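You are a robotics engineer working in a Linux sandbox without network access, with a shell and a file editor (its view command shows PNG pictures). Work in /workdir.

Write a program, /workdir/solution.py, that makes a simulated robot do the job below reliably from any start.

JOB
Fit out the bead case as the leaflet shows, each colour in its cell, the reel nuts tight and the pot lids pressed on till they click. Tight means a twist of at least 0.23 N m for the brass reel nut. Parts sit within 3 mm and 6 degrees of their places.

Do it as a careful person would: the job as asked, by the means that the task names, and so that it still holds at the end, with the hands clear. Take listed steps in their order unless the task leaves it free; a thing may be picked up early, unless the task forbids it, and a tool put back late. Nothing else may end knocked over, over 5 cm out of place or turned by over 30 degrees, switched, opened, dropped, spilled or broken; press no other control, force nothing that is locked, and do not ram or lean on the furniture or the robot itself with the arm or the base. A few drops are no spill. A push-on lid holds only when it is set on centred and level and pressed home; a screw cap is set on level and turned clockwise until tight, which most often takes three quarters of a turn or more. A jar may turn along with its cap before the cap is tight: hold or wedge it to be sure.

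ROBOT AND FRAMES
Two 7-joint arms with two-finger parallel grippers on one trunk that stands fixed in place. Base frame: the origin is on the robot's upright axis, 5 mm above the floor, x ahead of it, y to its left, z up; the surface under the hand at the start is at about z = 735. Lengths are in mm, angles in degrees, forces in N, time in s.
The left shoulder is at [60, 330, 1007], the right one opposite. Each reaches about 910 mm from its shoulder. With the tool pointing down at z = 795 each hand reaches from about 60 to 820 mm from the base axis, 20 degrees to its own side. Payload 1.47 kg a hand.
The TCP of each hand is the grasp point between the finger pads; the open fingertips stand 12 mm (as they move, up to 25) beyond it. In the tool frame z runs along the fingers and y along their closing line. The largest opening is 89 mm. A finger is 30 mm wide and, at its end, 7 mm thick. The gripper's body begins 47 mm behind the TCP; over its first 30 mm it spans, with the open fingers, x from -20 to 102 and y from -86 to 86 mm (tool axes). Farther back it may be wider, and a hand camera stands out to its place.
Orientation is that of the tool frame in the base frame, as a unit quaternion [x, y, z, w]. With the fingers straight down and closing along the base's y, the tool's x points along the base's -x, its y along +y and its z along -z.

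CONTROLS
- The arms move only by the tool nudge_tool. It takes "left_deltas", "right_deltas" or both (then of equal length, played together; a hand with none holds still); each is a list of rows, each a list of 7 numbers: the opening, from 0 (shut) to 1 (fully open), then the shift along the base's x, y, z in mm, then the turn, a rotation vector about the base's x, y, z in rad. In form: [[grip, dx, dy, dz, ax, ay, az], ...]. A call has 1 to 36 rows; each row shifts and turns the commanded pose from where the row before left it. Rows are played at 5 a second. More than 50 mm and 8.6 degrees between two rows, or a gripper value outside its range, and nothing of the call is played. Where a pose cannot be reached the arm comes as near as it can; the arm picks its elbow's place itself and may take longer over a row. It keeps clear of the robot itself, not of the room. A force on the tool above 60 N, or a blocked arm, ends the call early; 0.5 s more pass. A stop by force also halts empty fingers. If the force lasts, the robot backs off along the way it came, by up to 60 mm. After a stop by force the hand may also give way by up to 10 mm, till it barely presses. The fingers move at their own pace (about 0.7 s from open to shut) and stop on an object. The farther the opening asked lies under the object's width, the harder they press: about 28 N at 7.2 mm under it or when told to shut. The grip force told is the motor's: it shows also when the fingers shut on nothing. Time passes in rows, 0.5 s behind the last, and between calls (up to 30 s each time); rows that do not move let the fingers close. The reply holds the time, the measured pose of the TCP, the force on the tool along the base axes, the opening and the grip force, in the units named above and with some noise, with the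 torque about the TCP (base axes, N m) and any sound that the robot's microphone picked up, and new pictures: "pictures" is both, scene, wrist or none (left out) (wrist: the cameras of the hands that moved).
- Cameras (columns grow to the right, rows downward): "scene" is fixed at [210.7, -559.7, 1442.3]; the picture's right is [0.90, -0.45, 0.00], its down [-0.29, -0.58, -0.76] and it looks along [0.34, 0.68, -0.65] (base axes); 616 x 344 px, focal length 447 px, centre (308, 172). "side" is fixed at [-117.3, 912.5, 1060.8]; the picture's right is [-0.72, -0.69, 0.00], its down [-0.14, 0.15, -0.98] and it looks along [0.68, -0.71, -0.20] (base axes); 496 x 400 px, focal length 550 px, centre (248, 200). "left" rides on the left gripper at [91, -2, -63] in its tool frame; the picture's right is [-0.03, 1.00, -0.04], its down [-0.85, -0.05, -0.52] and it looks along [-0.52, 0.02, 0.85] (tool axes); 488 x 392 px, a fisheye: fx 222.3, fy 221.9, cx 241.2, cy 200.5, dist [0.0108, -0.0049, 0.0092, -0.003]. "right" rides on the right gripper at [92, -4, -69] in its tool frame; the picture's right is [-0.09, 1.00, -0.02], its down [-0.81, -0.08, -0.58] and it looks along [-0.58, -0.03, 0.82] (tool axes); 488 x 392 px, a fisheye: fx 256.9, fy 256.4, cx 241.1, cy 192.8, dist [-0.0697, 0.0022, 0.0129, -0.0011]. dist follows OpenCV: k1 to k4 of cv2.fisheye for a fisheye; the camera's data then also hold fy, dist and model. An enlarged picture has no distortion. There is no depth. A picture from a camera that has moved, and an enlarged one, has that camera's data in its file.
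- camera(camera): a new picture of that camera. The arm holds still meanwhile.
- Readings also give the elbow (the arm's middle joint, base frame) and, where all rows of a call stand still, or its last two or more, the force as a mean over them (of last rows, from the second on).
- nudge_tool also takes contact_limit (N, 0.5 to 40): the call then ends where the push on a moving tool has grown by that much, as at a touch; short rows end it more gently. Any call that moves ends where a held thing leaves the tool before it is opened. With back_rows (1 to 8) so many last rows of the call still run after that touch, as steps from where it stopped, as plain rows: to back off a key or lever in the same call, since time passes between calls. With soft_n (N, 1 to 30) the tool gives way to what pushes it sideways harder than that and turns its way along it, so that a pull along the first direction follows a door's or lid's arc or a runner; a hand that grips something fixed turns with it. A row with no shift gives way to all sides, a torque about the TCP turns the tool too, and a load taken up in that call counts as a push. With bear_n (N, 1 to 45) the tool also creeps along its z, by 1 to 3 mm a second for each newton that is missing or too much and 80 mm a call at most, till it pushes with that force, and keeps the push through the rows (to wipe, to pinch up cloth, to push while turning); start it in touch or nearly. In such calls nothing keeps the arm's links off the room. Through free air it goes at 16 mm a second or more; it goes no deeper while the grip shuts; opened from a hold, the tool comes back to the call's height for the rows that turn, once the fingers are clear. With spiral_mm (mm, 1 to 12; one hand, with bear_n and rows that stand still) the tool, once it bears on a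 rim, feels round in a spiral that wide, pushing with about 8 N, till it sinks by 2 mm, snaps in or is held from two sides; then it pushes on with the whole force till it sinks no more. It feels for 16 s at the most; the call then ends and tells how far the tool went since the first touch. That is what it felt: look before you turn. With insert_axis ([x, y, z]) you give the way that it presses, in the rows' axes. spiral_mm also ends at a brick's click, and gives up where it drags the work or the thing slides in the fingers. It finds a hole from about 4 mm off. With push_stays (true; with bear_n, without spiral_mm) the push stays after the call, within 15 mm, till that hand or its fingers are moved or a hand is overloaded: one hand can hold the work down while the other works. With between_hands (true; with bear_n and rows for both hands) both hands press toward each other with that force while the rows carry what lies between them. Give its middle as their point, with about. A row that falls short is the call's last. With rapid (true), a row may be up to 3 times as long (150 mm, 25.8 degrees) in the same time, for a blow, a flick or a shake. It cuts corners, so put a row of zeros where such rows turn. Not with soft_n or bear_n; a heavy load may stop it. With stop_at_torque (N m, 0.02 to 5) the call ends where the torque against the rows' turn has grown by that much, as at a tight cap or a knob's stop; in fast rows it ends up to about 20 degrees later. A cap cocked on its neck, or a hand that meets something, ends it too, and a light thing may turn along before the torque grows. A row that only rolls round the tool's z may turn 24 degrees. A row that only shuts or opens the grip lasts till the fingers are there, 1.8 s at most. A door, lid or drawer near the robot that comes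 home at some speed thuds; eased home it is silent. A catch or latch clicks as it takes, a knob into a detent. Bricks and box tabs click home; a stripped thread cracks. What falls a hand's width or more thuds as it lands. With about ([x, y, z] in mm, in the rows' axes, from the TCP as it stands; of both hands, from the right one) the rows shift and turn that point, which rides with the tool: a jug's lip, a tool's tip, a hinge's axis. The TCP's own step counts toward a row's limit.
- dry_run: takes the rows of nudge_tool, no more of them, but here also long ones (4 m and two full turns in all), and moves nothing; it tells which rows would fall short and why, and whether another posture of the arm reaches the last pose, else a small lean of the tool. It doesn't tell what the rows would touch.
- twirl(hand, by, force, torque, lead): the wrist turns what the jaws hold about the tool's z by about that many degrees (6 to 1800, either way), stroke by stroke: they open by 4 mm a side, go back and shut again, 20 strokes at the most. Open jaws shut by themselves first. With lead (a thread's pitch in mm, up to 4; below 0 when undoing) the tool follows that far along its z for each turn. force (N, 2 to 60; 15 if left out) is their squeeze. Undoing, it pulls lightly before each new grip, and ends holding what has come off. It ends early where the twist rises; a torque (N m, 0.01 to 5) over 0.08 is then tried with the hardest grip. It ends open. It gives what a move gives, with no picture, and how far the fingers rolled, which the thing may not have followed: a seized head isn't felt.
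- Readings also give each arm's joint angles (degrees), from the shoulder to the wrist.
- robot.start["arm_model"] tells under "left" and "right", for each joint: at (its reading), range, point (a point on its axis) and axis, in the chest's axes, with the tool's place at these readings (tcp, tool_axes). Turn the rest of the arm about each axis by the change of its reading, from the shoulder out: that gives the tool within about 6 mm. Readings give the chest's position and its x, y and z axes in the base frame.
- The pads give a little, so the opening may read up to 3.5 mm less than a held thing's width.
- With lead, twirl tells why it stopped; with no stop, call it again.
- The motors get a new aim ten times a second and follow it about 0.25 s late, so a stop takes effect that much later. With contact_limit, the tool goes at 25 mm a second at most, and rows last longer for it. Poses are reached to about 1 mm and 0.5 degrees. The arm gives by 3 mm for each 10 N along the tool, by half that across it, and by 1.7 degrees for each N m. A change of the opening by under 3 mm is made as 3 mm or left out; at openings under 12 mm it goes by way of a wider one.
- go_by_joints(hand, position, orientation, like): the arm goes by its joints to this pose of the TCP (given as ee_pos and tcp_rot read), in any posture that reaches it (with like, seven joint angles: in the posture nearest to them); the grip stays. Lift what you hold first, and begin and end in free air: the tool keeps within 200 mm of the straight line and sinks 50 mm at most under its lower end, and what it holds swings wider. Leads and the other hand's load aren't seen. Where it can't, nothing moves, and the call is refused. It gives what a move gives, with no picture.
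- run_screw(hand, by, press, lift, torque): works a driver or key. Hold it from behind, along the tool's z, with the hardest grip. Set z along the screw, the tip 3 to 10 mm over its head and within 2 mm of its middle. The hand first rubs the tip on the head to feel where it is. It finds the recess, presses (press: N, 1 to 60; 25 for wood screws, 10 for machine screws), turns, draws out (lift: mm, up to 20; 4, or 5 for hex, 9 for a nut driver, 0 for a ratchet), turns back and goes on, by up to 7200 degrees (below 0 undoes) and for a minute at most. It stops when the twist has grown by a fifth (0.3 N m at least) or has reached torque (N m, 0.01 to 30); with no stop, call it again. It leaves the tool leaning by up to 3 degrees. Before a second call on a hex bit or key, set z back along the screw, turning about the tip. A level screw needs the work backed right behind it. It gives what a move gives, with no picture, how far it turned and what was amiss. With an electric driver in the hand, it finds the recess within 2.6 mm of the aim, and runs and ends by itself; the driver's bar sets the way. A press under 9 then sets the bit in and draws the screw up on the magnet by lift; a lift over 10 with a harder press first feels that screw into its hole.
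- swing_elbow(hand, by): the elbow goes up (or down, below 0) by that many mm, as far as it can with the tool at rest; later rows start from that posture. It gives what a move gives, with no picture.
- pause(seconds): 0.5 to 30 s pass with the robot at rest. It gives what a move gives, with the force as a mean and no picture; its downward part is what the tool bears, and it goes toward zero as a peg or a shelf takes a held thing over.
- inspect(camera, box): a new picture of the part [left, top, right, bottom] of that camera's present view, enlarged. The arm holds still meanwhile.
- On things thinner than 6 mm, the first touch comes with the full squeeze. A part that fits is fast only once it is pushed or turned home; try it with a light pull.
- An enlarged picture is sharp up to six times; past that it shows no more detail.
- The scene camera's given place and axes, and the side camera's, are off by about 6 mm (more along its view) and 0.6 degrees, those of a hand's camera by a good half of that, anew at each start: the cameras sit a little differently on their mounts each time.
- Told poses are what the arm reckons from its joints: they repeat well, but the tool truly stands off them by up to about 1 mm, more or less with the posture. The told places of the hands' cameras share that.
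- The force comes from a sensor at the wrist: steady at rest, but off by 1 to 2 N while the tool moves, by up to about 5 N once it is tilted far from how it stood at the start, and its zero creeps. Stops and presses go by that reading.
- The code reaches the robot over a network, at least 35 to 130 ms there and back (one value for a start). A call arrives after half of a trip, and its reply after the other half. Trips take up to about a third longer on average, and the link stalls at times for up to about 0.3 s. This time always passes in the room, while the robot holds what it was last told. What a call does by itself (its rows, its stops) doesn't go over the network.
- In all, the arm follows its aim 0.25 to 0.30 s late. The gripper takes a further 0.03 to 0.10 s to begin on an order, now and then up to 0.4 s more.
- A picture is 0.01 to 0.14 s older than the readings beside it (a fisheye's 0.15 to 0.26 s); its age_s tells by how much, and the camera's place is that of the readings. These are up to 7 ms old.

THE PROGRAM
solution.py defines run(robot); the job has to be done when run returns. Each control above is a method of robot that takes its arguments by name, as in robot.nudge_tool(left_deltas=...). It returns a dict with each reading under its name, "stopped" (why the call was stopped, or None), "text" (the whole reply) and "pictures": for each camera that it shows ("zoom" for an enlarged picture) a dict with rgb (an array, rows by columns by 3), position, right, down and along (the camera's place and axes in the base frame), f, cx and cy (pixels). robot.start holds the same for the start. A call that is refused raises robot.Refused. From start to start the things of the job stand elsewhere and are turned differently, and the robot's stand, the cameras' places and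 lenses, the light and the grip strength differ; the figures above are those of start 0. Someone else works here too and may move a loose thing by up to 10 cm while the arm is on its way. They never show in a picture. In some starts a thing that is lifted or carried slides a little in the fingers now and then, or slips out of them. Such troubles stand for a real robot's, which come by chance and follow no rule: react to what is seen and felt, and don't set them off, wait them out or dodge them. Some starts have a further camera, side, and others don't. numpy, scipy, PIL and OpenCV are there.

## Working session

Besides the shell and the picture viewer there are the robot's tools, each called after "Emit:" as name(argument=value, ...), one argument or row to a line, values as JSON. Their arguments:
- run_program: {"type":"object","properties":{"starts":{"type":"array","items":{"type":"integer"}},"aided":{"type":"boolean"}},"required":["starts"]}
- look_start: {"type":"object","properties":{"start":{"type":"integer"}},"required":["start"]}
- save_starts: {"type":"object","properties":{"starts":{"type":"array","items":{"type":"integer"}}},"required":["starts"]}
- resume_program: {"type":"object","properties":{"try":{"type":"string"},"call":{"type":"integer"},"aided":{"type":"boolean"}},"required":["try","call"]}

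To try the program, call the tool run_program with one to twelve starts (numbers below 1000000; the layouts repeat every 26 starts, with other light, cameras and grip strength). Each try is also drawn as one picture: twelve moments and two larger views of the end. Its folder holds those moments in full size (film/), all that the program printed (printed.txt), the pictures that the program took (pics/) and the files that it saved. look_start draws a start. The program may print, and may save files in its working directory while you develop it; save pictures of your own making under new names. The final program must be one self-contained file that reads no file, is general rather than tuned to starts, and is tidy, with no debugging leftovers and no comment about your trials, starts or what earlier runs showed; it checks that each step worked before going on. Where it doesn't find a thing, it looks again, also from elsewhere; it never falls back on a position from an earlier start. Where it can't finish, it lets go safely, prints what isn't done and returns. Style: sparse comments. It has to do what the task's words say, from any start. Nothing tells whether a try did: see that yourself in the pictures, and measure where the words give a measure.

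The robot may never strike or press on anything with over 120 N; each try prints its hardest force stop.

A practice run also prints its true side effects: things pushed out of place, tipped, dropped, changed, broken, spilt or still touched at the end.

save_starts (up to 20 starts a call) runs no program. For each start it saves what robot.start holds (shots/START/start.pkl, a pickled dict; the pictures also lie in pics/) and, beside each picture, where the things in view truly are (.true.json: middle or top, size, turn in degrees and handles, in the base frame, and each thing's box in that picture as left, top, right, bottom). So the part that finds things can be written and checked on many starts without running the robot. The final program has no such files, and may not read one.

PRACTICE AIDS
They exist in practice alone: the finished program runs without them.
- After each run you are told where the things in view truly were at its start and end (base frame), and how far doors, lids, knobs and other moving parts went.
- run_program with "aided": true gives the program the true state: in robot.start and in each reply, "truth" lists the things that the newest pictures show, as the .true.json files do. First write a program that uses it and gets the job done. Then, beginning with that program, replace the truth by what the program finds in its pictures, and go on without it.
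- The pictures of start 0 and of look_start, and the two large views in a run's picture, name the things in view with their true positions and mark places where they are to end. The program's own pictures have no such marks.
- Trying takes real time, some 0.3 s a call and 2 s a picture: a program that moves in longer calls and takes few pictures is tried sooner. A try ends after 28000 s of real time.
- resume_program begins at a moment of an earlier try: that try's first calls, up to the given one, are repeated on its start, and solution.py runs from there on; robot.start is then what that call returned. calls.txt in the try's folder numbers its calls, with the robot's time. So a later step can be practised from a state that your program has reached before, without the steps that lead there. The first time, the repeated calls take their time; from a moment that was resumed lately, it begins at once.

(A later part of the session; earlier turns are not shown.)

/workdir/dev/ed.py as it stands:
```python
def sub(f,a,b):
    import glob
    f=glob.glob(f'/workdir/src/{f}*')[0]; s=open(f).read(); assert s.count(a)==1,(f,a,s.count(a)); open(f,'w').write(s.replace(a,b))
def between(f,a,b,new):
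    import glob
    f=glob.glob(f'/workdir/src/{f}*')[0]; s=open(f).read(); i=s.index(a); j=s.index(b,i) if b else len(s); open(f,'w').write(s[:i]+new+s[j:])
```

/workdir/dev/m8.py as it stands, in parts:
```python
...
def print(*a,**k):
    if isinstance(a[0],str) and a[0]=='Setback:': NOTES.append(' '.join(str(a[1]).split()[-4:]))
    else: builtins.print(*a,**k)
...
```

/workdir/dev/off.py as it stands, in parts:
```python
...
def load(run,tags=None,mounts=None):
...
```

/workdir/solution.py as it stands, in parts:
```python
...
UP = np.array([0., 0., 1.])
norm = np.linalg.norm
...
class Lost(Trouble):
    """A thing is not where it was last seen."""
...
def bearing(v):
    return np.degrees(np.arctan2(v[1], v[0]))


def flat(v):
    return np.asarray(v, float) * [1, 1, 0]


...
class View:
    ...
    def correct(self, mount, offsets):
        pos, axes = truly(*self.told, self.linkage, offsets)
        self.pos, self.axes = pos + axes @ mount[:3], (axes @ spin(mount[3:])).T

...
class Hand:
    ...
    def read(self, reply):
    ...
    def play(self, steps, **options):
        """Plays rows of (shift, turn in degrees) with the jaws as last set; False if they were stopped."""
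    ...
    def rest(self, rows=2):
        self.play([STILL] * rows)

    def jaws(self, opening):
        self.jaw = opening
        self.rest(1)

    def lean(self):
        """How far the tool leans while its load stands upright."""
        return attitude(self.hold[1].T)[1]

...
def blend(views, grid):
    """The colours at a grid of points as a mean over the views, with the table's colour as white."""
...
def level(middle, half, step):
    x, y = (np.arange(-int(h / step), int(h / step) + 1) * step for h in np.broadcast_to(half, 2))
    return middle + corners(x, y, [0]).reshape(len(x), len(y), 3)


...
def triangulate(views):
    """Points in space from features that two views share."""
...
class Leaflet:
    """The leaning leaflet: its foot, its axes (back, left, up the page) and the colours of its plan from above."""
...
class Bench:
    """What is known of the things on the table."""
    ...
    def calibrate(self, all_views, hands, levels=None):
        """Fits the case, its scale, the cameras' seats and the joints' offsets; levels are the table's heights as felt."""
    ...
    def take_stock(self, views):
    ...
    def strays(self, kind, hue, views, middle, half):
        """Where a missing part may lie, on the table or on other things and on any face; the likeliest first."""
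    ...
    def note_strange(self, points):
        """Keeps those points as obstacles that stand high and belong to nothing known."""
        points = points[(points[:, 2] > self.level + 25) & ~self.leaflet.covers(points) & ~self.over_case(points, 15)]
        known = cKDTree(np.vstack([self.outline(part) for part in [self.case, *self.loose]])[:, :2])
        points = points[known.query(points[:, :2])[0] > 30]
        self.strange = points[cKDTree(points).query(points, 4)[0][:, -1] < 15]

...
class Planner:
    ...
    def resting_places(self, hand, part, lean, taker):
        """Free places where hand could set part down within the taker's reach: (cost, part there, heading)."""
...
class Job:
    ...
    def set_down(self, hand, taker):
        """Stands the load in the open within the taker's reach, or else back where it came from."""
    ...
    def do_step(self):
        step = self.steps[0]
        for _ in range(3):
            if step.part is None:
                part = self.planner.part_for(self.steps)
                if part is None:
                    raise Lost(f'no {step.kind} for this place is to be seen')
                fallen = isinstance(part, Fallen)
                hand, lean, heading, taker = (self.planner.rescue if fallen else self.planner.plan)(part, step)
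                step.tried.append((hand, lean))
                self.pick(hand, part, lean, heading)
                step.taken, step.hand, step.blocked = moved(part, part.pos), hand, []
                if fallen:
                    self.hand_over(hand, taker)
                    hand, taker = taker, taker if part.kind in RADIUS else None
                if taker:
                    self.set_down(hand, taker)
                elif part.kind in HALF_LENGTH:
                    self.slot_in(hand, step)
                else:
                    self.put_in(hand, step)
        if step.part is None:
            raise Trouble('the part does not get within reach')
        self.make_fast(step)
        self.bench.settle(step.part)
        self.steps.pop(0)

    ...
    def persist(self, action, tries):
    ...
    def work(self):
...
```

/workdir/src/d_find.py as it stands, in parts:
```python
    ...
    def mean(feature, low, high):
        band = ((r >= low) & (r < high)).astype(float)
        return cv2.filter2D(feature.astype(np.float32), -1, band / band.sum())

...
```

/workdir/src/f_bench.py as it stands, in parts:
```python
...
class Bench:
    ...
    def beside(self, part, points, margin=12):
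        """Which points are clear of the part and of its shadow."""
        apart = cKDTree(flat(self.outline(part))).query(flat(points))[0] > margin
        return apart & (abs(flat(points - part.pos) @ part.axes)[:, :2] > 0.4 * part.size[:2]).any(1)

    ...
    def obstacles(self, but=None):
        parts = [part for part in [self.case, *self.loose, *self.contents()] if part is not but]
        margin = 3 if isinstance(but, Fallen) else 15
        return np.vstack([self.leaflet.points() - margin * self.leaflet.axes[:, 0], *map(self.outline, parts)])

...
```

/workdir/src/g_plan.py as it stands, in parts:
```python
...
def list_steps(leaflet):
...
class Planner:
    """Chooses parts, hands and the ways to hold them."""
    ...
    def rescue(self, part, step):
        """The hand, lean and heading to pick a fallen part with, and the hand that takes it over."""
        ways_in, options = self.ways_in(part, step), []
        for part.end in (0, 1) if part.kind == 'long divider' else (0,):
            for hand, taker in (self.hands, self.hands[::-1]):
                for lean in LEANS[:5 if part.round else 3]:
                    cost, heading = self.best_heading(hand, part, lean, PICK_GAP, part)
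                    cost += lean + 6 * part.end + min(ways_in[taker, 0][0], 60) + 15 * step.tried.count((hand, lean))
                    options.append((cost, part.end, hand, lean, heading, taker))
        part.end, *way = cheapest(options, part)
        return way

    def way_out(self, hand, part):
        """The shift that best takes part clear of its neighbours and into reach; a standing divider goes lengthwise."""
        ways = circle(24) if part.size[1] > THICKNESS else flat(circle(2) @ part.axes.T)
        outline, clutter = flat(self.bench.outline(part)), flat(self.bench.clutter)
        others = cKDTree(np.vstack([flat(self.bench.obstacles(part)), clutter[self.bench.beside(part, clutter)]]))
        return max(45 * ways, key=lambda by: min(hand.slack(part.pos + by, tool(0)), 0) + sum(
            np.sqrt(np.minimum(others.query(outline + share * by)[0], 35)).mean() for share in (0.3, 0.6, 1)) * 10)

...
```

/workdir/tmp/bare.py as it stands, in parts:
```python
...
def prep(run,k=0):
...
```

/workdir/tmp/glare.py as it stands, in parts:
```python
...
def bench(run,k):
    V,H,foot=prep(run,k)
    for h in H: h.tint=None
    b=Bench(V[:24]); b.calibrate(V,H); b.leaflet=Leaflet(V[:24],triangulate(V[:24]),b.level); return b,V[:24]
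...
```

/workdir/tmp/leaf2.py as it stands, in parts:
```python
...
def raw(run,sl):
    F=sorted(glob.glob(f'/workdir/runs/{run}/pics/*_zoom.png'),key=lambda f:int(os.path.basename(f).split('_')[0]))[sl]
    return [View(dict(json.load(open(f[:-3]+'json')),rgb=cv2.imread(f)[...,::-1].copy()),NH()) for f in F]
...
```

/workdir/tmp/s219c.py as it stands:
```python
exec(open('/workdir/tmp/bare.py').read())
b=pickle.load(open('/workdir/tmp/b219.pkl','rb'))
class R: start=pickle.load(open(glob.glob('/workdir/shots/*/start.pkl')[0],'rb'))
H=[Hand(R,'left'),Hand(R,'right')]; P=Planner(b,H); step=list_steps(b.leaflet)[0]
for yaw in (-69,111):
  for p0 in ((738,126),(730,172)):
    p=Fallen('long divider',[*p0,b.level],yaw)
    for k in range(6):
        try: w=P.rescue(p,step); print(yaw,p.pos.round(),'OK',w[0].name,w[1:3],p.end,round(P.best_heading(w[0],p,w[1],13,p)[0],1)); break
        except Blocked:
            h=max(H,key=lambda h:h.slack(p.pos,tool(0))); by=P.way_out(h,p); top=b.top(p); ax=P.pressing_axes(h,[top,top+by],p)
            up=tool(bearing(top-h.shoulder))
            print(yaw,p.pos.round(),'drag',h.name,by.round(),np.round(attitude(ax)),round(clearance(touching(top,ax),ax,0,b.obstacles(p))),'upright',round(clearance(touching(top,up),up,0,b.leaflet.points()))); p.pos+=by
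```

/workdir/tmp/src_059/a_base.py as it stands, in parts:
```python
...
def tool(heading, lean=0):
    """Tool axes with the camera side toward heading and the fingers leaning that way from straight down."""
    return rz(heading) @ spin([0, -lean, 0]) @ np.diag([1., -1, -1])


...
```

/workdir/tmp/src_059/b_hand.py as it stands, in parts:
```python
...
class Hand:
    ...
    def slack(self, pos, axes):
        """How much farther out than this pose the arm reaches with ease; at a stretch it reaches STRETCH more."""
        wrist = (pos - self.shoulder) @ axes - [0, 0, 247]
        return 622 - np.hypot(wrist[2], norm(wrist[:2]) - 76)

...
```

View /workdir/tmp/b.png

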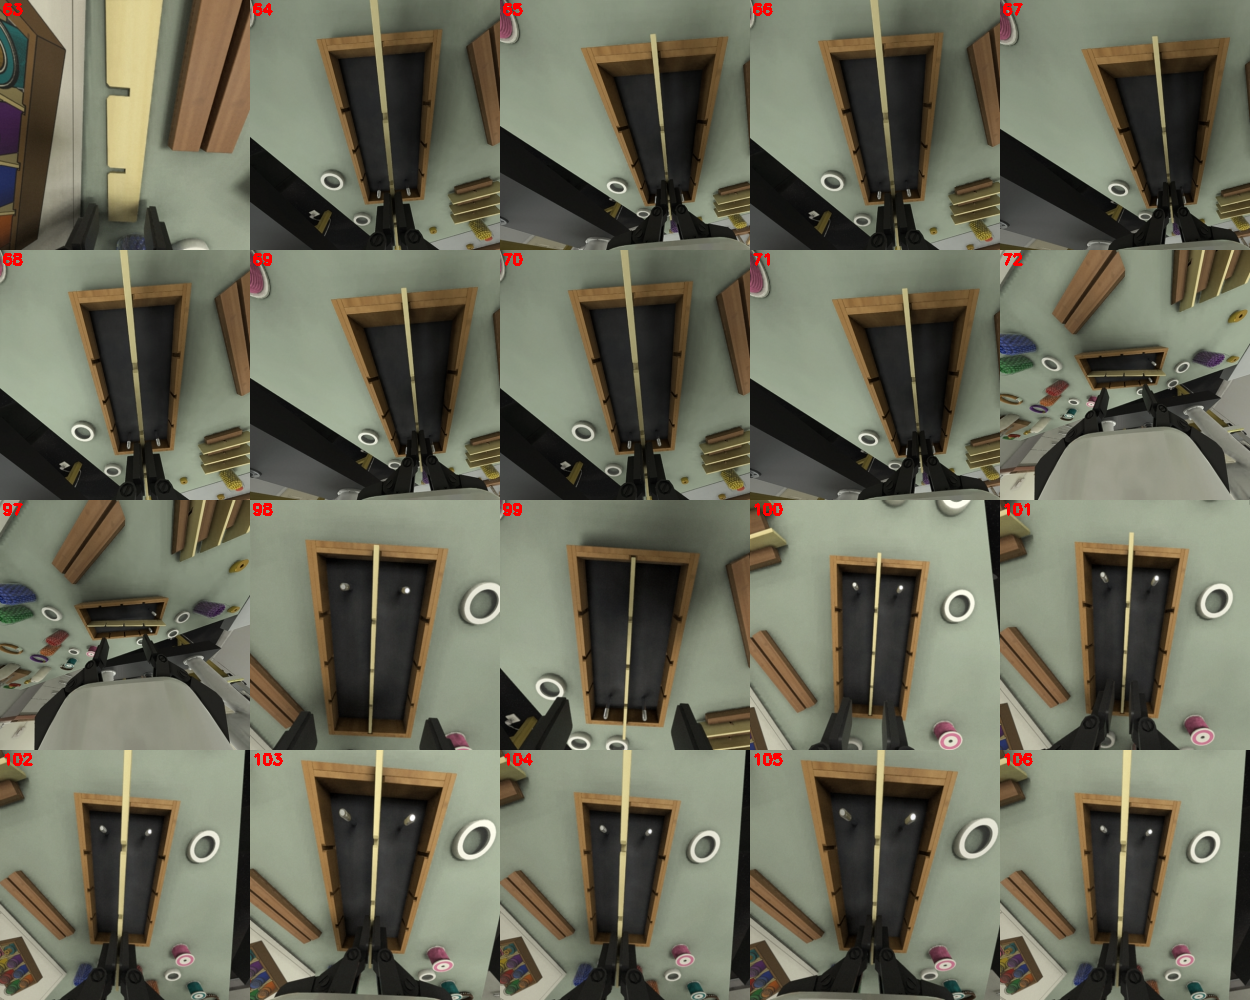

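```bash
cd /workdir && cat > tmp/e.py <<'E'
exec(open('/workdir/dev/ed.py').read())
sub('h_',"""                if taker:
                    self.set_down(hand, taker)
""","""                askew = part.kind == 'long divider' and (fallen or abs(part.axes[2, 0]) > 0.035)
                if taker or (askew and self.planner.resting_places(hand, hand.load, hand.lean(), hand)):
                    self.set_down(hand, taker or hand)
""")
E
python tmp/e.py; cat > dev/r2.py <<'E'


def run(robot):
    job = Job(robot)
    r = np.random.default_rng(int(abs(robot.start['left_ee_pos'][0] * 10)))
    _grip, _lu, state, notes = job.grip, job.line_up, [], []
    def grip(hand, part, lean, heading, *a):
        notes.append(f'{hand.name[0]}-{type(part).__name__[0]}{part.end}')
        _grip(hand, part, lean, heading, *a)
    def line_up(hand, step):
        if not state:
            state.append(1)
            along = flat(hand.axes[:, 0]); along /= norm(along); aside = np.cross(UP, along)
            s = np.sign(aside[0]) * (1 if r.random() < 0.7 else -1)
            hand.play([(s * aside * 4, -s * along * 5)] * 6)
            hand.load = None; hand.jaws(40); hand.rest(6)
            hand.play([(3 * UP, s * along * 5)] * 6)
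            raise Lost('dropped on purpose')
        notes.append('up')
        return _lu(hand, step)
    job.grip, job.line_up = grip, line_up
    job.persist(job.get_bearings, 3)
    job.steps = job.steps[:1]
    job.work()
    print(*notes)
E
cat src/*.py dev/r2.py > solution.py
```

```text
(no output)
```

Emit:
run_program(
  starts=[219,216,217,218,220,222,224,226],
)

```text
start 219: the program ran to its end; ended at 444 s after 241 calls; force stops 0; side effects: none; picture: runs/063_start219/film.png
truly, at the start (base frame, mm): oak bead case middle [527.0, 81.0, 776.0], turned -99.0 degrees; long divider middle [683.0, 107.0, 769.0], turned -69.0 degrees; short divider middle [690.0, -71.0, 769.0], turned -173.0 degrees; short divider middle [695.0, -111.0, 769.0], turned -173.0 degrees; short divider middle [700.0, -151.0, 769.0], turned -173.0 degrees; green bead pot middle [625.0, 365.0, 776.0], turned -155.0 degrees; red bead pot middle [521.0, 329.0, 776.0], turned -162.0 degrees; yellow bead pot middle [724.0, -225.0, 776.0], turned -18.0 degrees; orange bead pot middle [477.0, 405.0, 776.0], turned 5.0 degrees; blue bead pot middle [661.0, 310.0, 776.0], turned -72.0 degrees; purple bead pot middle [502.0, -179.0, 776.0], turned 88.0 degrees; teal cord reel middle [342.0, 426.0, 766.0], turned -99.0 degrees; pink cord reel middle [402.0, 264.0, 766.0], turned -154.0 degrees; white pot lid middle [680.0, 499.0, 755.0], turned -14.0 degrees; white pot lid middle [393.0, 30.0, 755.0], turned -179.0 degrees; white pot lid middle [414.0, 360.0, 755.0], turned -108.0 degrees
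truly, at the end (base frame, mm): oak bead case middle [527.0, 81.0, 776.0], turned -99.0 degrees; long divider middle [526.0, 81.0, 771.0], turned -99.0 degrees; short divider middle [690.0, -71.0, 769.0], turned -173.0 degrees; short divider middle [695.0, -111.0, 769.0], turned -173.0 degrees; short divider middle [700.0, -151.0, 769.0], turned -173.0 degrees; green bead pot middle [625.0, 365.0, 776.0], turned -155.0 degrees; red bead pot middle [521.0, 329.0, 776.0], turned -162.0 degrees; yellow bead pot middle [724.0, -225.0, 776.0], turned -18.0 degrees; orange bead pot middle [477.0, 405.0, 776.0], turned 5.0 degrees; blue bead pot middle [661.0, 310.0, 776.0], turned -72.0 degrees; purple bead pot middle [502.0, -179.0, 776.0], turned 88.0 degrees; teal cord reel middle [342.0, 426.0, 766.0], turned -99.0 degrees; pink cord reel middle [402.0, 264.0, 766.0], turned -154.0 degrees; white pot lid middle [680.0, 499.0, 755.0], turned -14.0 degrees; white pot lid middle [393.0, 30.0, 755.0], turned -179.0 degrees; white pot lid middle [414.0, 360.0, 755.0], turned -108.0 degrees
Setback: dropped on purpose
The bead case is fitted out.
l-P0 l-F1 r-P0 up

start 216: the program ran to its end; ended at 1022 s after 517 calls; force stops 0; side effects: none; picture: runs/063_start216/film.png
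truly, at the start (base frame, mm): oak bead case middle [651.0, 4.0, 757.0], turned -89.0 degrees; long divider middle [777.0, -35.0, 750.0], turned -104.0 degrees; short divider middle [732.0, -181.0, 750.0], turned 173.0 degrees; short divider middle [728.0, -221.0, 750.0], turned 174.0 degrees; short divider middle [724.0, -261.0, 750.0], turned 174.0 degrees; blue bead pot middle [716.0, 383.0, 756.0], turned -59.0 degrees; orange bead pot middle [549.0, 95.0, 756.0], turned 91.0 degrees; yellow bead pot middle [628.0, 245.0, 756.0], turned -174.0 degrees; purple bead pot middle [840.0, -73.0, 756.0], turned 42.0 degrees; red bead pot middle [747.0, -381.0, 756.0], turned 14.0 degrees; green bead pot middle [511.0, 300.0, 756.0], turned 92.0 degrees; teal cord reel middle [704.0, 192.0, 747.0], turned 121.0 degrees; pink cord reel middle [547.0, -102.0, 747.0], turned -38.0 degrees; white pot lid middle [875.0, 155.0, 736.0], turned -147.0 degrees; white pot lid middle [734.0, 247.0, 736.0], turned -177.0 degrees; white pot lid middle [869.0, 406.0, 736.0], turned -31.0 degrees
truly, at the end (base frame, mm): oak bead case middle [647.0, 3.0, 757.0], turned -91.0 degrees; long divider middle [647.0, 3.0, 751.0], turned 89.0 degrees; short divider middle [727.0, -315.0, 750.0], turned 178.0 degrees; short divider middle [726.0, -355.0, 750.0], turned 178.0 degrees; short divider middle [724.0, -394.0, 750.0], turned 178.0 degrees; blue bead pot middle [716.0, 383.0, 756.0], turned -59.0 degrees; orange bead pot middle [549.0, 95.0, 756.0], turned 91.0 degrees; yellow bead pot middle [628.0, 245.0, 756.0], turned -174.0 degrees; purple bead pot middle [840.0, -73.0, 756.0], turned 42.0 degrees; red bead pot middle [747.0, -434.0, 756.0], turned 10.0 degrees; green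 bead pot middle [511.0, 300.0, 756.0], turned 92.0 degrees; teal cord reel middle [704.0, 192.0, 747.0], turned 121.0 degrees; pink cord reel middle [547.0, -102.0, 747.0], turned -38.0 degrees; white pot lid middle [875.0, 155.0, 736.0], turned -147.0 degrees; white pot lid middle [734.0, 247.0, 736.0], turned -177.0 degrees; white pot lid middle [869.0, 406.0, 736.0], turned -31.0 degrees
Setback: dropped on purpose
Setback: the fingers do not get at the long divider
Setback: the fingers do not get at the long divider
Setback: the fingers do not get at the long divider
Setback: the fingers do not get at the long divider
Setback: the fingers do not get at the long divider
The bead case is fitted out.
r-P0 r-F0 l-P0 up

start 217: the program ran to its end; ended at 455 s after 236 calls; force stops 0; side effects: none; picture: runs/063_start217/film.png
truly, at the start (base frame, mm): oak bead case middle [523.0, -18.0, 771.0], turned -101.0 degrees; long divider middle [670.0, -46.0, 763.0], turned -80.0 degrees; short divider middle [623.0, -214.0, 763.0], turned -154.0 degrees; short divider middle [642.0, -254.0, 763.0], turned -154.0 degrees; short divider middle [662.0, -294.0, 763.0], turned -154.0 degrees; green bead pot middle [520.0, -264.0, 771.0], turned 80.0 degrees; red bead pot middle [484.0, 171.0, 771.0], turned -2.0 degrees; yellow bead pot middle [428.0, 54.0, 771.0], turned -171.0 degrees; purple bead pot middle [489.0, 295.0, 771.0], turned -5.0 degrees; orange bead pot middle [705.0, 395.0, 771.0], turned -126.0 degrees; blue bead pot middle [711.0, 174.0, 771.0], turned -105.0 degrees; teal cord reel middle [643.0, 252.0, 760.0], turned -29.0 degrees; pink cord reel middle [753.0, 303.0, 760.0], turned 19.0 degrees; white pot lid middle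 [463.0, -215.0, 748.0], turned 48.0 degrees; white pot lid middle [432.0, -305.0, 748.0], turned 20.0 degrees; white pot lid middle [383.0, 131.0, 748.0], turned 139.0 degrees
truly, at the end (base frame, mm): oak bead case middle [523.0, -18.0, 771.0], turned -101.0 degrees; long divider middle [523.0, -19.0, 765.0], turned -101.0 degrees; short divider middle [623.0, -214.0, 763.0], turned -154.0 degrees; short divider middle [642.0, -254.0, 763.0], turned -154.0 degrees; short divider middle [662.0, -294.0, 763.0], turned -154.0 degrees; green bead pot middle [520.0, -264.0, 771.0], turned 80.0 degrees; red bead pot middle [484.0, 171.0, 771.0], turned -2.0 degrees; yellow bead pot middle [428.0, 54.0, 771.0], turned -171.0 degrees; purple bead pot middle [489.0, 295.0, 771.0], turned -5.0 degrees; orange bead pot middle [705.0, 395.0, 771.0], turned -126.0 degrees; blue bead pot middle [711.0, 174.0, 771.0], turned -105.0 degrees; teal cord reel middle [643.0, 252.0, 760.0], turned -29.0 degrees; pink cord reel middle [753.0, 303.0, 760.0], turned 19.0 degrees; white pot lid middle [463.0, -215.0, 748.0], turned 48.0 degrees; white pot lid middle [432.0, -305.0, 748.0], turned 20.0 degrees; white pot lid middle [383.0, 131.0, 748.0], turned 139.0 degrees
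Setback: dropped on purpose
The bead case is fitted out.
r-P0 l-F1 r-P0 up

start 218: the program ran to its end; ended at 351 s after 189 calls; force stops 0; side effects: none; picture: runs/063_start218/film.png
truly, at the start (base frame, mm): oak bead case middle [602.0, 157.0, 767.0], turned -96.0 degrees; long divider middle [727.0, 201.0, 759.0], turned -82.0 degrees; short divider middle [706.0, -35.0, 759.0], turned 152.0 degrees; short divider middle [687.0, -71.0, 759.0], turned 152.0 degrees; short divider middle [667.0, -107.0, 759.0], turned 152.0 degrees; green bead pot middle [478.0, 47.0, 766.0], turned -40.0 degrees; red bead pot middle [868.0, -91.0, 766.0], turned -138.0 degrees; yellow bead pot middle [549.0, 439.0, 766.0], turned -70.0 degrees; orange bead pot middle [806.0, 267.0, 766.0], turned -142.0 degrees; blue bead pot middle [587.0, 547.0, 766.0], turned -87.0 degrees; purple bead pot middle [742.0, 406.0, 766.0], turned 107.0 degrees; teal cord reel middle [450.0, 353.0, 756.0], turned 20.0 degrees; pink cord reel middle [537.0, 325.0, 756.0], turned -19.0 degrees; white pot lid middle [456.0, 232.0, 745.0], turned -27.0 degrees; white pot lid middle [724.0, 541.0, 745.0], turned -143.0 degrees; white pot lid middle [388.0, 424.0, 745.0], turned -100.0 degrees
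truly, at the end (base frame, mm): oak bead case middle [601.0, 158.0, 767.0], turned -96.0 degrees; long divider middle [601.0, 158.0, 761.0], turned -96.0 degrees; short divider middle [706.0, -35.0, 759.0], turned 152.0 degrees; short divider middle [687.0, -71.0, 759.0], turned 152.0 degrees; short divider middle [667.0, -107.0, 759.0], turned 152.0 degrees; green bead pot middle [478.0, 47.0, 766.0], turned -40.0 degrees; red bead pot middle [868.0, -91.0, 766.0], turned -138.0 degrees; yellow bead pot middle [549.0, 439.0, 766.0], turned -70.0 degrees; orange bead pot middle [806.0, 267.0, 766.0], turned -142.0 degrees; blue bead pot middle [587.0, 547.0, 766.0], turned -87.0 degrees; purple bead pot middle [742.0, 406.0, 766.0], turned 107.0 degrees; teal cord reel middle [450.0, 353.0, 756.0], turned 20.0 degrees; pink cord reel middle [537.0, 325.0, 756.0], turned -19.0 degrees; white pot lid middle [456.0, 232.0, 745.0], turned -27.0 degrees; white pot lid middle [724.0, 541.0, 745.0], turned -143.0 degrees; white pot lid middle [388.0, 424.0, 745.0], turned -100.0 degrees
Setback: dropped on purpose
The bead case is fitted out.
l-P0 l-P0 up

start 220: the program ran to its end; ended at 853 s after 467 calls; force stops 0; side effects: none; picture: runs/063_start220/film.png
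truly, at the start (base frame, mm): oak bead case middle [518.0, -133.0, 777.0], turned -112.0 degrees; long divider middle [655.0, -154.0, 769.0], turned -102.0 degrees; short divider middle [605.0, -311.0, 769.0], turned 174.0 degrees; short divider middle [600.0, -356.0, 769.0], turned 174.0 degrees; short divider middle [595.0, -402.0, 769.0], turned 174.0 degrees; blue bead pot middle [708.0, 183.0, 777.0], turned -129.0 degrees; orange bead pot middle [523.0, -501.0, 777.0], turned 170.0 degrees; yellow bead pot middle [623.0, 59.0, 777.0], turned 5.0 degrees; purple bead pot middle [530.0, 249.0, 777.0], turned 37.0 degrees; red bead pot middle [344.0, -310.0, 777.0], turned 39.0 degrees; green bead pot middle [449.0, 79.0, 777.0], turned 11.0 degrees; teal cord reel middle [801.0, 131.0, 766.0], turned -72.0 degrees; pink cord reel middle [780.0, 50.0, 766.0], turned 172.0 degrees; white pot lid middle [441.0, 273.0, 753.0], turned -6.0 degrees; white pot lid middle [530.0, 163.0, 753.0], turned 4.0 degrees; white pot lid middle [377.0, -103.0, 753.0], turned 68.0 degrees
truly, at the end (base frame, mm): oak bead case middle [518.0, -133.0, 777.0], turned -112.0 degrees; long divider middle [518.0, -133.0, 771.0], turned -112.0 degrees; short divider middle [605.0, -311.0, 769.0], turned 174.0 degrees; short divider middle [600.0, -356.0, 769.0], turned 174.0 degrees; short divider middle [595.0, -402.0, 769.0], turned 174.0 degrees; blue bead pot middle [708.0, 183.0, 777.0], turned -129.0 degrees; orange bead pot middle [523.0, -501.0, 777.0], turned 170.0 degrees; yellow bead pot middle [623.0, 59.0, 777.0], turned 5.0 degrees; purple bead pot middle [530.0, 249.0, 777.0], turned 37.0 degrees; red bead pot middle [344.0, -310.0, 777.0], turned 39.0 degrees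; green bead pot middle [449.0, 79.0, 777.0], turned 11.0 degrees; teal cord reel middle [801.0, 131.0, 766.0], turned -72.0 degrees; pink cord reel middle [780.0, 50.0, 766.0], turned 172.0 degrees; white pot lid middle [441.0, 273.0, 753.0], turned -6.0 degrees; white pot lid middle [530.0, 163.0, 753.0], turned 4.0 degrees; white pot lid middle [377.0, -103.0, 753.0], turned 68.0 degrees
Setback: dropped on purpose
Setback: the fingers do not get at the long divider
Setback: the fingers have missed the long divider
Setback: the fingers have missed the long divider
Setback: the fingers do not get at the long divider
The bead case is fitted out.
r-P0 r-F1 r-F1 r-F1 l-P0 up

start 222: the program ran to its end; ended at 327 s after 187 calls; force stops 0; side effects: none; picture: runs/063_start222/film.png
truly, at the start (base frame, mm): oak bead case middle [508.0, 83.0, 775.0], turned 83.0 degrees; long divider middle [673.0, 138.0, 767.0], turned -81.0 degrees; short divider middle [669.0, -79.0, 767.0], turned -166.0 degrees; short divider middle [680.0, -121.0, 767.0], turned -166.0 degrees; short divider middle [690.0, -164.0, 767.0], turned -166.0 degrees; purple bead pot middle [554.0, 420.0, 775.0], turned 86.0 degrees; green bead pot middle [462.0, 520.0, 775.0], turned 97.0 degrees; yellow bead pot middle [736.0, 201.0, 775.0], turned -99.0 degrees; orange bead pot middle [440.0, 263.0, 775.0], turned -12.0 degrees; red bead pot middle [443.0, -245.0, 775.0], turned 132.0 degrees; blue bead pot middle [761.0, -32.0, 775.0], turned -81.0 degrees; teal cord reel middle [718.0, 456.0, 764.0], turned 178.0 degrees; pink cord reel middle [642.0, 383.0, 764.0], turned 121.0 degrees; white pot lid middle [525.0, -107.0, 752.0], turned -134.0 degrees; white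 pot lid middle [394.0, 352.0, 752.0], turned -63.0 degrees; white pot lid middle [463.0, 355.0, 752.0], turned 123.0 degrees
truly, at the end (base frame, mm): oak bead case middle [508.0, 83.0, 775.0], turned 83.0 degrees; long divider middle [508.0, 82.0, 769.0], turned -97.0 degrees; short divider middle [669.0, -79.0, 767.0], turned -166.0 degrees; short divider middle [680.0, -121.0, 767.0], turned -166.0 degrees; short divider middle [690.0, -164.0, 767.0], turned -166.0 degrees; purple bead pot middle [554.0, 420.0, 775.0], turned 86.0 degrees; green bead pot middle [462.0, 520.0, 775.0], turned 97.0 degrees; yellow bead pot middle [736.0, 201.0, 775.0], turned -99.0 degrees; orange bead pot middle [440.0, 263.0, 775.0], turned -12.0 degrees; red bead pot middle [443.0, -245.0, 775.0], turned 132.0 degrees; blue bead pot middle [761.0, -32.0, 775.0], turned -81.0 degrees; teal cord reel middle [718.0, 456.0, 764.0], turned 178.0 degrees; pink cord reel middle [642.0, 383.0, 764.0], turned 121.0 degrees; white pot lid middle [525.0, -107.0, 752.0], turned -134.0 degrees; white pot lid middle [394.0, 352.0, 752.0], turned -63.0 degrees; white pot lid middle [463.0, 355.0, 752.0], turned 123.0 degrees
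Setback: dropped on purpose
The bead case is fitted out.
l-P0 l-P0 up

start 224: the program ran to its end; ended at 772 s after 410 calls; force stops 0; side effects: none; picture: runs/063_start224/film.png
truly, at the start (base frame, mm): oak bead case middle [599.0, -5.0, 778.0], turned -83.0 degrees; long divider middle [730.0, -64.0, 770.0], turned -96.0 degrees; short divider middle [669.0, -244.0, 770.0], turned 177.0 degrees; short divider middle [686.0, -288.0, 770.0], turned 177.0 degrees; short divider middle [669.0, -331.0, 770.0], turned 177.0 degrees; green bead pot middle [759.0, 135.0, 777.0], turned -96.0 degrees; red bead pot middle [675.0, 245.0, 777.0], turned 123.0 degrees; yellow bead pot middle [501.0, -135.0, 777.0], turned 158.0 degrees; orange bead pot middle [801.0, 6.0, 777.0], turned 33.0 degrees; blue bead pot middle [461.0, 175.0, 777.0], turned -136.0 degrees; purple bead pot middle [601.0, 407.0, 777.0], turned -45.0 degrees; teal cord reel middle [428.0, -144.0, 767.0], turned -120.0 degrees; pink cord reel middle [856.0, 267.0, 767.0], turned 8.0 degrees; white pot lid middle [522.0, 380.0, 755.0], turned 55.0 degrees; white pot lid middle [563.0, 285.0, 755.0], turned -14.0 degrees; white pot lid middle [484.0, 295.0, 755.0], turned 59.0 degrees
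truly, at the end (base frame, mm): oak bead case middle [599.0, -5.0, 778.0], turned -83.0 degrees; long divider middle [599.0, -5.0, 772.0], turned -83.0 degrees; short divider middle [669.0, -244.0, 770.0], turned 177.0 degrees; short divider middle [686.0, -288.0, 770.0], turned 177.0 degrees; short divider middle [669.0, -331.0, 770.0], turned 177.0 degrees; green bead pot middle [759.0, 135.0, 777.0], turned -96.0 degrees; red bead pot middle [675.0, 245.0, 777.0], turned 123.0 degrees; yellow bead pot middle [501.0, -135.0, 777.0], turned 158.0 degrees; orange bead pot middle [804.0, 6.0, 777.0], turned 31.0 degrees; blue bead pot middle [461.0, 175.0, 777.0], turned -136.0 degrees; purple bead pot middle [601.0, 407.0, 777.0], turned -45.0 degrees; teal cord reel middle [428.0, -144.0, 767.0], turned -120.0 degrees; pink cord reel middle [856.0, 267.0, 767.0], turned 8.0 degrees; white pot lid middle [522.0, 380.0, 755.0], turned 55.0 degrees; white pot lid middle [563.0, 285.0, 755.0], turned -14.0 degrees; white pot lid middle [484.0, 295.0, 755.0], turned 59.0 degrees
Setback: dropped on purpose
Setback: the fingers do not get at the long divider
Setback: the fingers have missed the long divider
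Setback: there is no free place for the long divider
Setback: there is no free place for the long divider
The bead case is fitted out.
r-P0 r-P0 r-P-1 r-F1 l-P0 up

start 226: the program ran to its end; ended at 439 s after 236 calls; force stops 0; side effects: none; picture: runs/063_start226/film.png
truly, at the start (base frame, mm): oak bead case middle [553.0, 218.0, 767.0], turned -86.0 degrees; long divider middle [699.0, 304.0, 759.0], turned -111.0 degrees; short divider middle [638.0, 36.0, 759.0], turned 172.0 degrees; short divider middle [632.0, -8.0, 759.0], turned 172.0 degrees; short divider middle [626.0, -52.0, 759.0], turned 172.0 degrees; orange bead pot middle [532.0, 418.0, 766.0], turned 29.0 degrees; green bead pot middle [358.0, 364.0, 766.0], turned -157.0 degrees; yellow bead pot middle [461.0, -104.0, 766.0], turned 5.0 degrees; blue bead pot middle [439.0, 580.0, 766.0], turned -85.0 degrees; purple bead pot middle [522.0, 593.0, 766.0], turned -135.0 degrees; red bead pot middle [418.0, 376.0, 766.0], turned -46.0 degrees; pink cord reel middle [459.0, 5.0, 756.0], turned 120.0 degrees; teal cord reel middle [511.0, 505.0, 756.0], turned -163.0 degrees; white pot lid middle [320.0, 555.0, 744.0], turned -15.0 degrees; white pot lid middle [802.0, 491.0, 744.0], turned -132.0 degrees; white pot lid middle [683.0, 132.0, 744.0], turned -142.0 degrees
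truly, at the end (base frame, mm): oak bead case middle [552.0, 218.0, 767.0], turned -86.0 degrees; long divider middle [553.0, 218.0, 761.0], turned 94.0 degrees; short divider middle [638.0, 36.0, 759.0], turned 172.0 degrees; short divider middle [632.0, -8.0, 759.0], turned 172.0 degrees; short divider middle [626.0, -52.0, 759.0], turned 172.0 degrees; orange bead pot middle [532.0, 418.0, 766.0], turned 29.0 degrees; green bead pot middle [358.0, 364.0, 766.0], turned -157.0 degrees; yellow bead pot middle [461.0, -104.0, 766.0], turned 5.0 degrees; blue bead pot middle [439.0, 580.0, 766.0], turned -85.0 degrees; purple bead pot middle [522.0, 593.0, 766.0], turned -135.0 degrees; red bead pot middle [418.0, 376.0, 766.0], turned -46.0 degrees; pink cord reel middle [459.0, 5.0, 756.0], turned 120.0 degrees; teal cord reel middle [511.0, 505.0, 756.0], turned -163.0 degrees; white pot lid middle [320.0, 555.0, 744.0], turned -15.0 degrees; white pot lid middle [802.0, 491.0, 744.0], turned -132.0 degrees; white pot lid middle [683.0, 132.0, 744.0], turned -142.0 degrees
Setback: dropped on purpose
The bead case is fitted out.
l-P0 l-F0 l-P0 up
```

```bash
cd /workdir && cat src/*.py > solution.py && cat > tmp/s216.py <<'E'
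exec(open('/workdir/tmp/bare.py').read())
run='063_start216'
V,H,foot=prep(run,0)
for h in H: h.tint=None
b=Bench(V[:24]); b.calibrate(V,H); P=triangulate(V[:24]); b.leaflet=Leaflet(V[:24],P,b.level); b.take_stock(V[:24]); b.note_strange(P)
A=[v for v in raw(run,slice(36,None)) if v.pos[2]>1050]; ims=[]; S=[]
import copy as C
for k in range(len(A)//24):
    W=A[24*k:24*k+24]
    for i,v in enumerate(W): v.hand=H[i//12]; v.correct(v.hand.mount,v.hand.offsets)
    b.take_stock(W); st=b.strays('long divider',None,W,np.array([780.,-100,0]),(150,350)); S.append(C.deepcopy((b,st[:1])))
    print(k,[(type(p).__name__,p.pos.round(),round(bearing(p.axes[:,0]))) for p in st[:1]])
    ims.append(np.clip(blend(W,level(np.array([760.,-60,b.level+5]),(170,400),1.6))*200,0,255)[::-1,::-1].astype(np.uint8))
pickle.dump(S,open('/workdir/tmp/b216.pkl','wb'))
while len(ims)%2: ims.append(0*ims[0])
cv2.imwrite('/workdir/tmp/b.png',np.vstack([np.hstack(ims[i:i+2]) for i in range(0,len(ims),2)])[...,::-1])
E
python tmp/s216.py
```

```text
0 [('Fallen', array([751., -32., 737.]), 75)]
1 [('Fallen', array([744., -41., 729.]), 78)]
2 [('Fallen', array([728., -69., 730.]), 84)]
3 [('Fallen', array([ 729., -109.,  730.]), 86)]
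4 [('Fallen', array([ 730., -150.,  730.]), 86)]
5 [('Fallen', array([ 730., -186.,  734.]), 88)]
```

View /workdir/tmp/b.png

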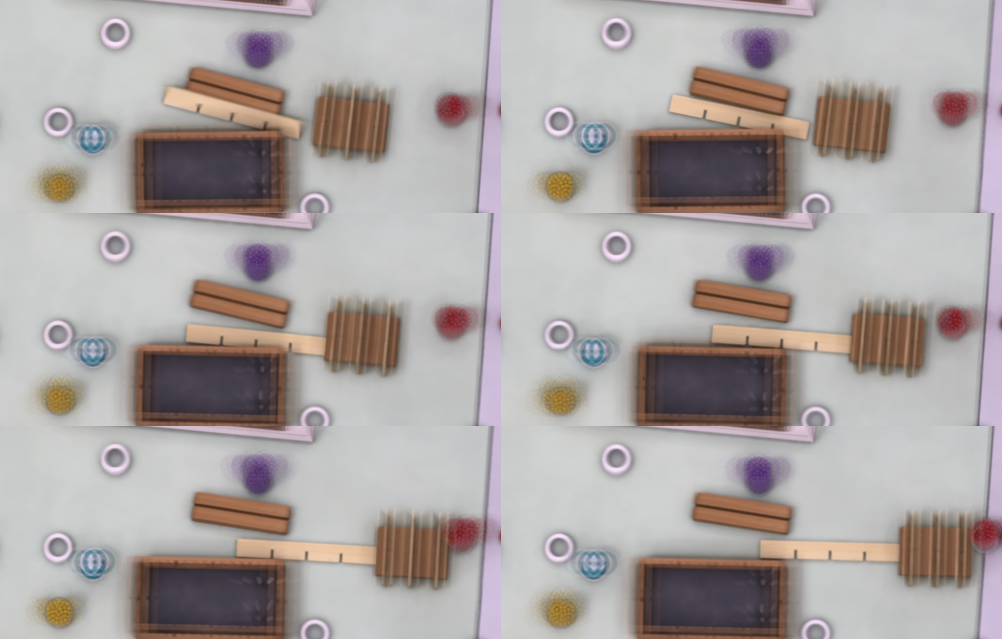

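```bash
cd /workdir && cat > tmp/e.py <<'E'
exec(open('/workdir/dev/ed.py').read())
between('g_',"        others = cKDTree(np.vstack([flat(self.bench.obstacles(part)), clutter[","    def pressing_axes",
"""        others = cKDTree(np.vstack([flat(self.bench.obstacles(part)), clutter[self.bench.beside(part, clutter)]]))

        def merit(by):
            room = sum(np.sqrt(np.minimum(others.query(outline + share * by)[0], 35)).mean() for share in (0.3, 0.6, 1))
            rammed = (abs(flat(others.data - part.pos - by) @ part.axes)[:, :2] < part.size[:2] / 2).all(1).sum()
            return min(hand.slack(part.pos + by, tool(0)), 0) + 10 * room - 2 * rammed
        return max(45 * ways, key=merit)

""")
E
python tmp/e.py; cat > tmp/s216c.py <<'E'
exec(open('/workdir/tmp/bare.py').read())
class R: start=pickle.load(open(glob.glob('/workdir/shots/*/start.pkl')[0],'rb'))
H=[Hand(R,'left'),Hand(R,'right')]
for b,(p,) in pickle.load(open('/workdir/tmp/b216.pkl','rb'))[:4]:
    P=Planner(b,H); step=list_steps(b.leaflet)[0]; b.clutter=b.clutter[b.beside(p,b.clutter)]; out=[p.pos[:2].round()]
    for k in range(7):
        try: w=P.rescue(p,step); out.append(('OK',w[0].name,p.end)); break
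        except Blocked:
            h=max(H,key=lambda h:h.slack(p.pos,tool(0))); by=P.way_out(h,p); out.append(by[:2].round()); p.pos+=by
    print(*out)
E
python tmp/s216c.py; python tmp/s219c.py
```

```text
[751. -32.] [12. 43.] ('OK', 'right', 0)
[744. -41.] ('OK', 'right', 1)
[728. -69.] ('OK', 'right', 1)
[ 729. -109.] ('OK', 'right', 0)
-69 [738. 126. 749.] drag left [ 12. -43.   0.] [-47.  46.] 14 upright 0
-69 [750.  83. 749.] drag left [-22.  39.   0.] [10. 46.] 13 upright 0
-69 [727. 122. 749.] OK left [10, np.float64(-69.0)] 0 45.3
-69 [730. 172. 749.] drag left [ 12. -43.   0.] [-43.  46.] 13 upright 0
-69 [742. 129. 749.] drag left [ 12. -43.   0.] [-16.  46.] 11 upright 0
-69 [753.  85. 749.] drag left [-22.  39.   0.] [-19.  46.] 10 upright 0
-69 [731. 124. 749.] drag left [ 12. -43.   0.] [-47.  30.] 16 upright 0
-69 [742.  81. 749.] drag left [-22.  39.   0.] [-20.  38.] 15 upright 0
-69 [720. 120. 749.] OK left [10, np.float64(-69.0)] 0 23.9
111 [738. 126. 749.] OK left [0, np.float64(291.0)] 1 30.0
111 [730. 172. 749.] OK left [0, np.float64(291.0)] 1 26.7
```

```bash
cd /workdir && grep -c "rammed" src/g_plan.py; sed -i "s/for part.end in (0, 1) if part.kind == 'long divider' else (0,):/for part.end in (0, -1, 1) if part.kind == 'long divider' else (0,):/" src/g_plan.py && grep -n "for part.end" src/g_plan.py && python tmp/s219c.py && cat src/*.py dev/r2.py > solution.py
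```

```text
2
131:        for part.end in (0,) if part.round else (0, -1, 1):
151:        for part.end in (0, -1, 1) if part.kind == 'long divider' else (0,):
-69 [738. 126. 749.] OK left [0, np.float64(-69.0)] -1 30.0
-69 [730. 172. 749.] OK left [0, np.float64(-69.0)] -1 26.7
111 [738. 126. 749.] OK left [0, np.float64(291.0)] 1 30.0
111 [730. 172. 749.] OK left [0, np.float64(291.0)] 1 26.7
```

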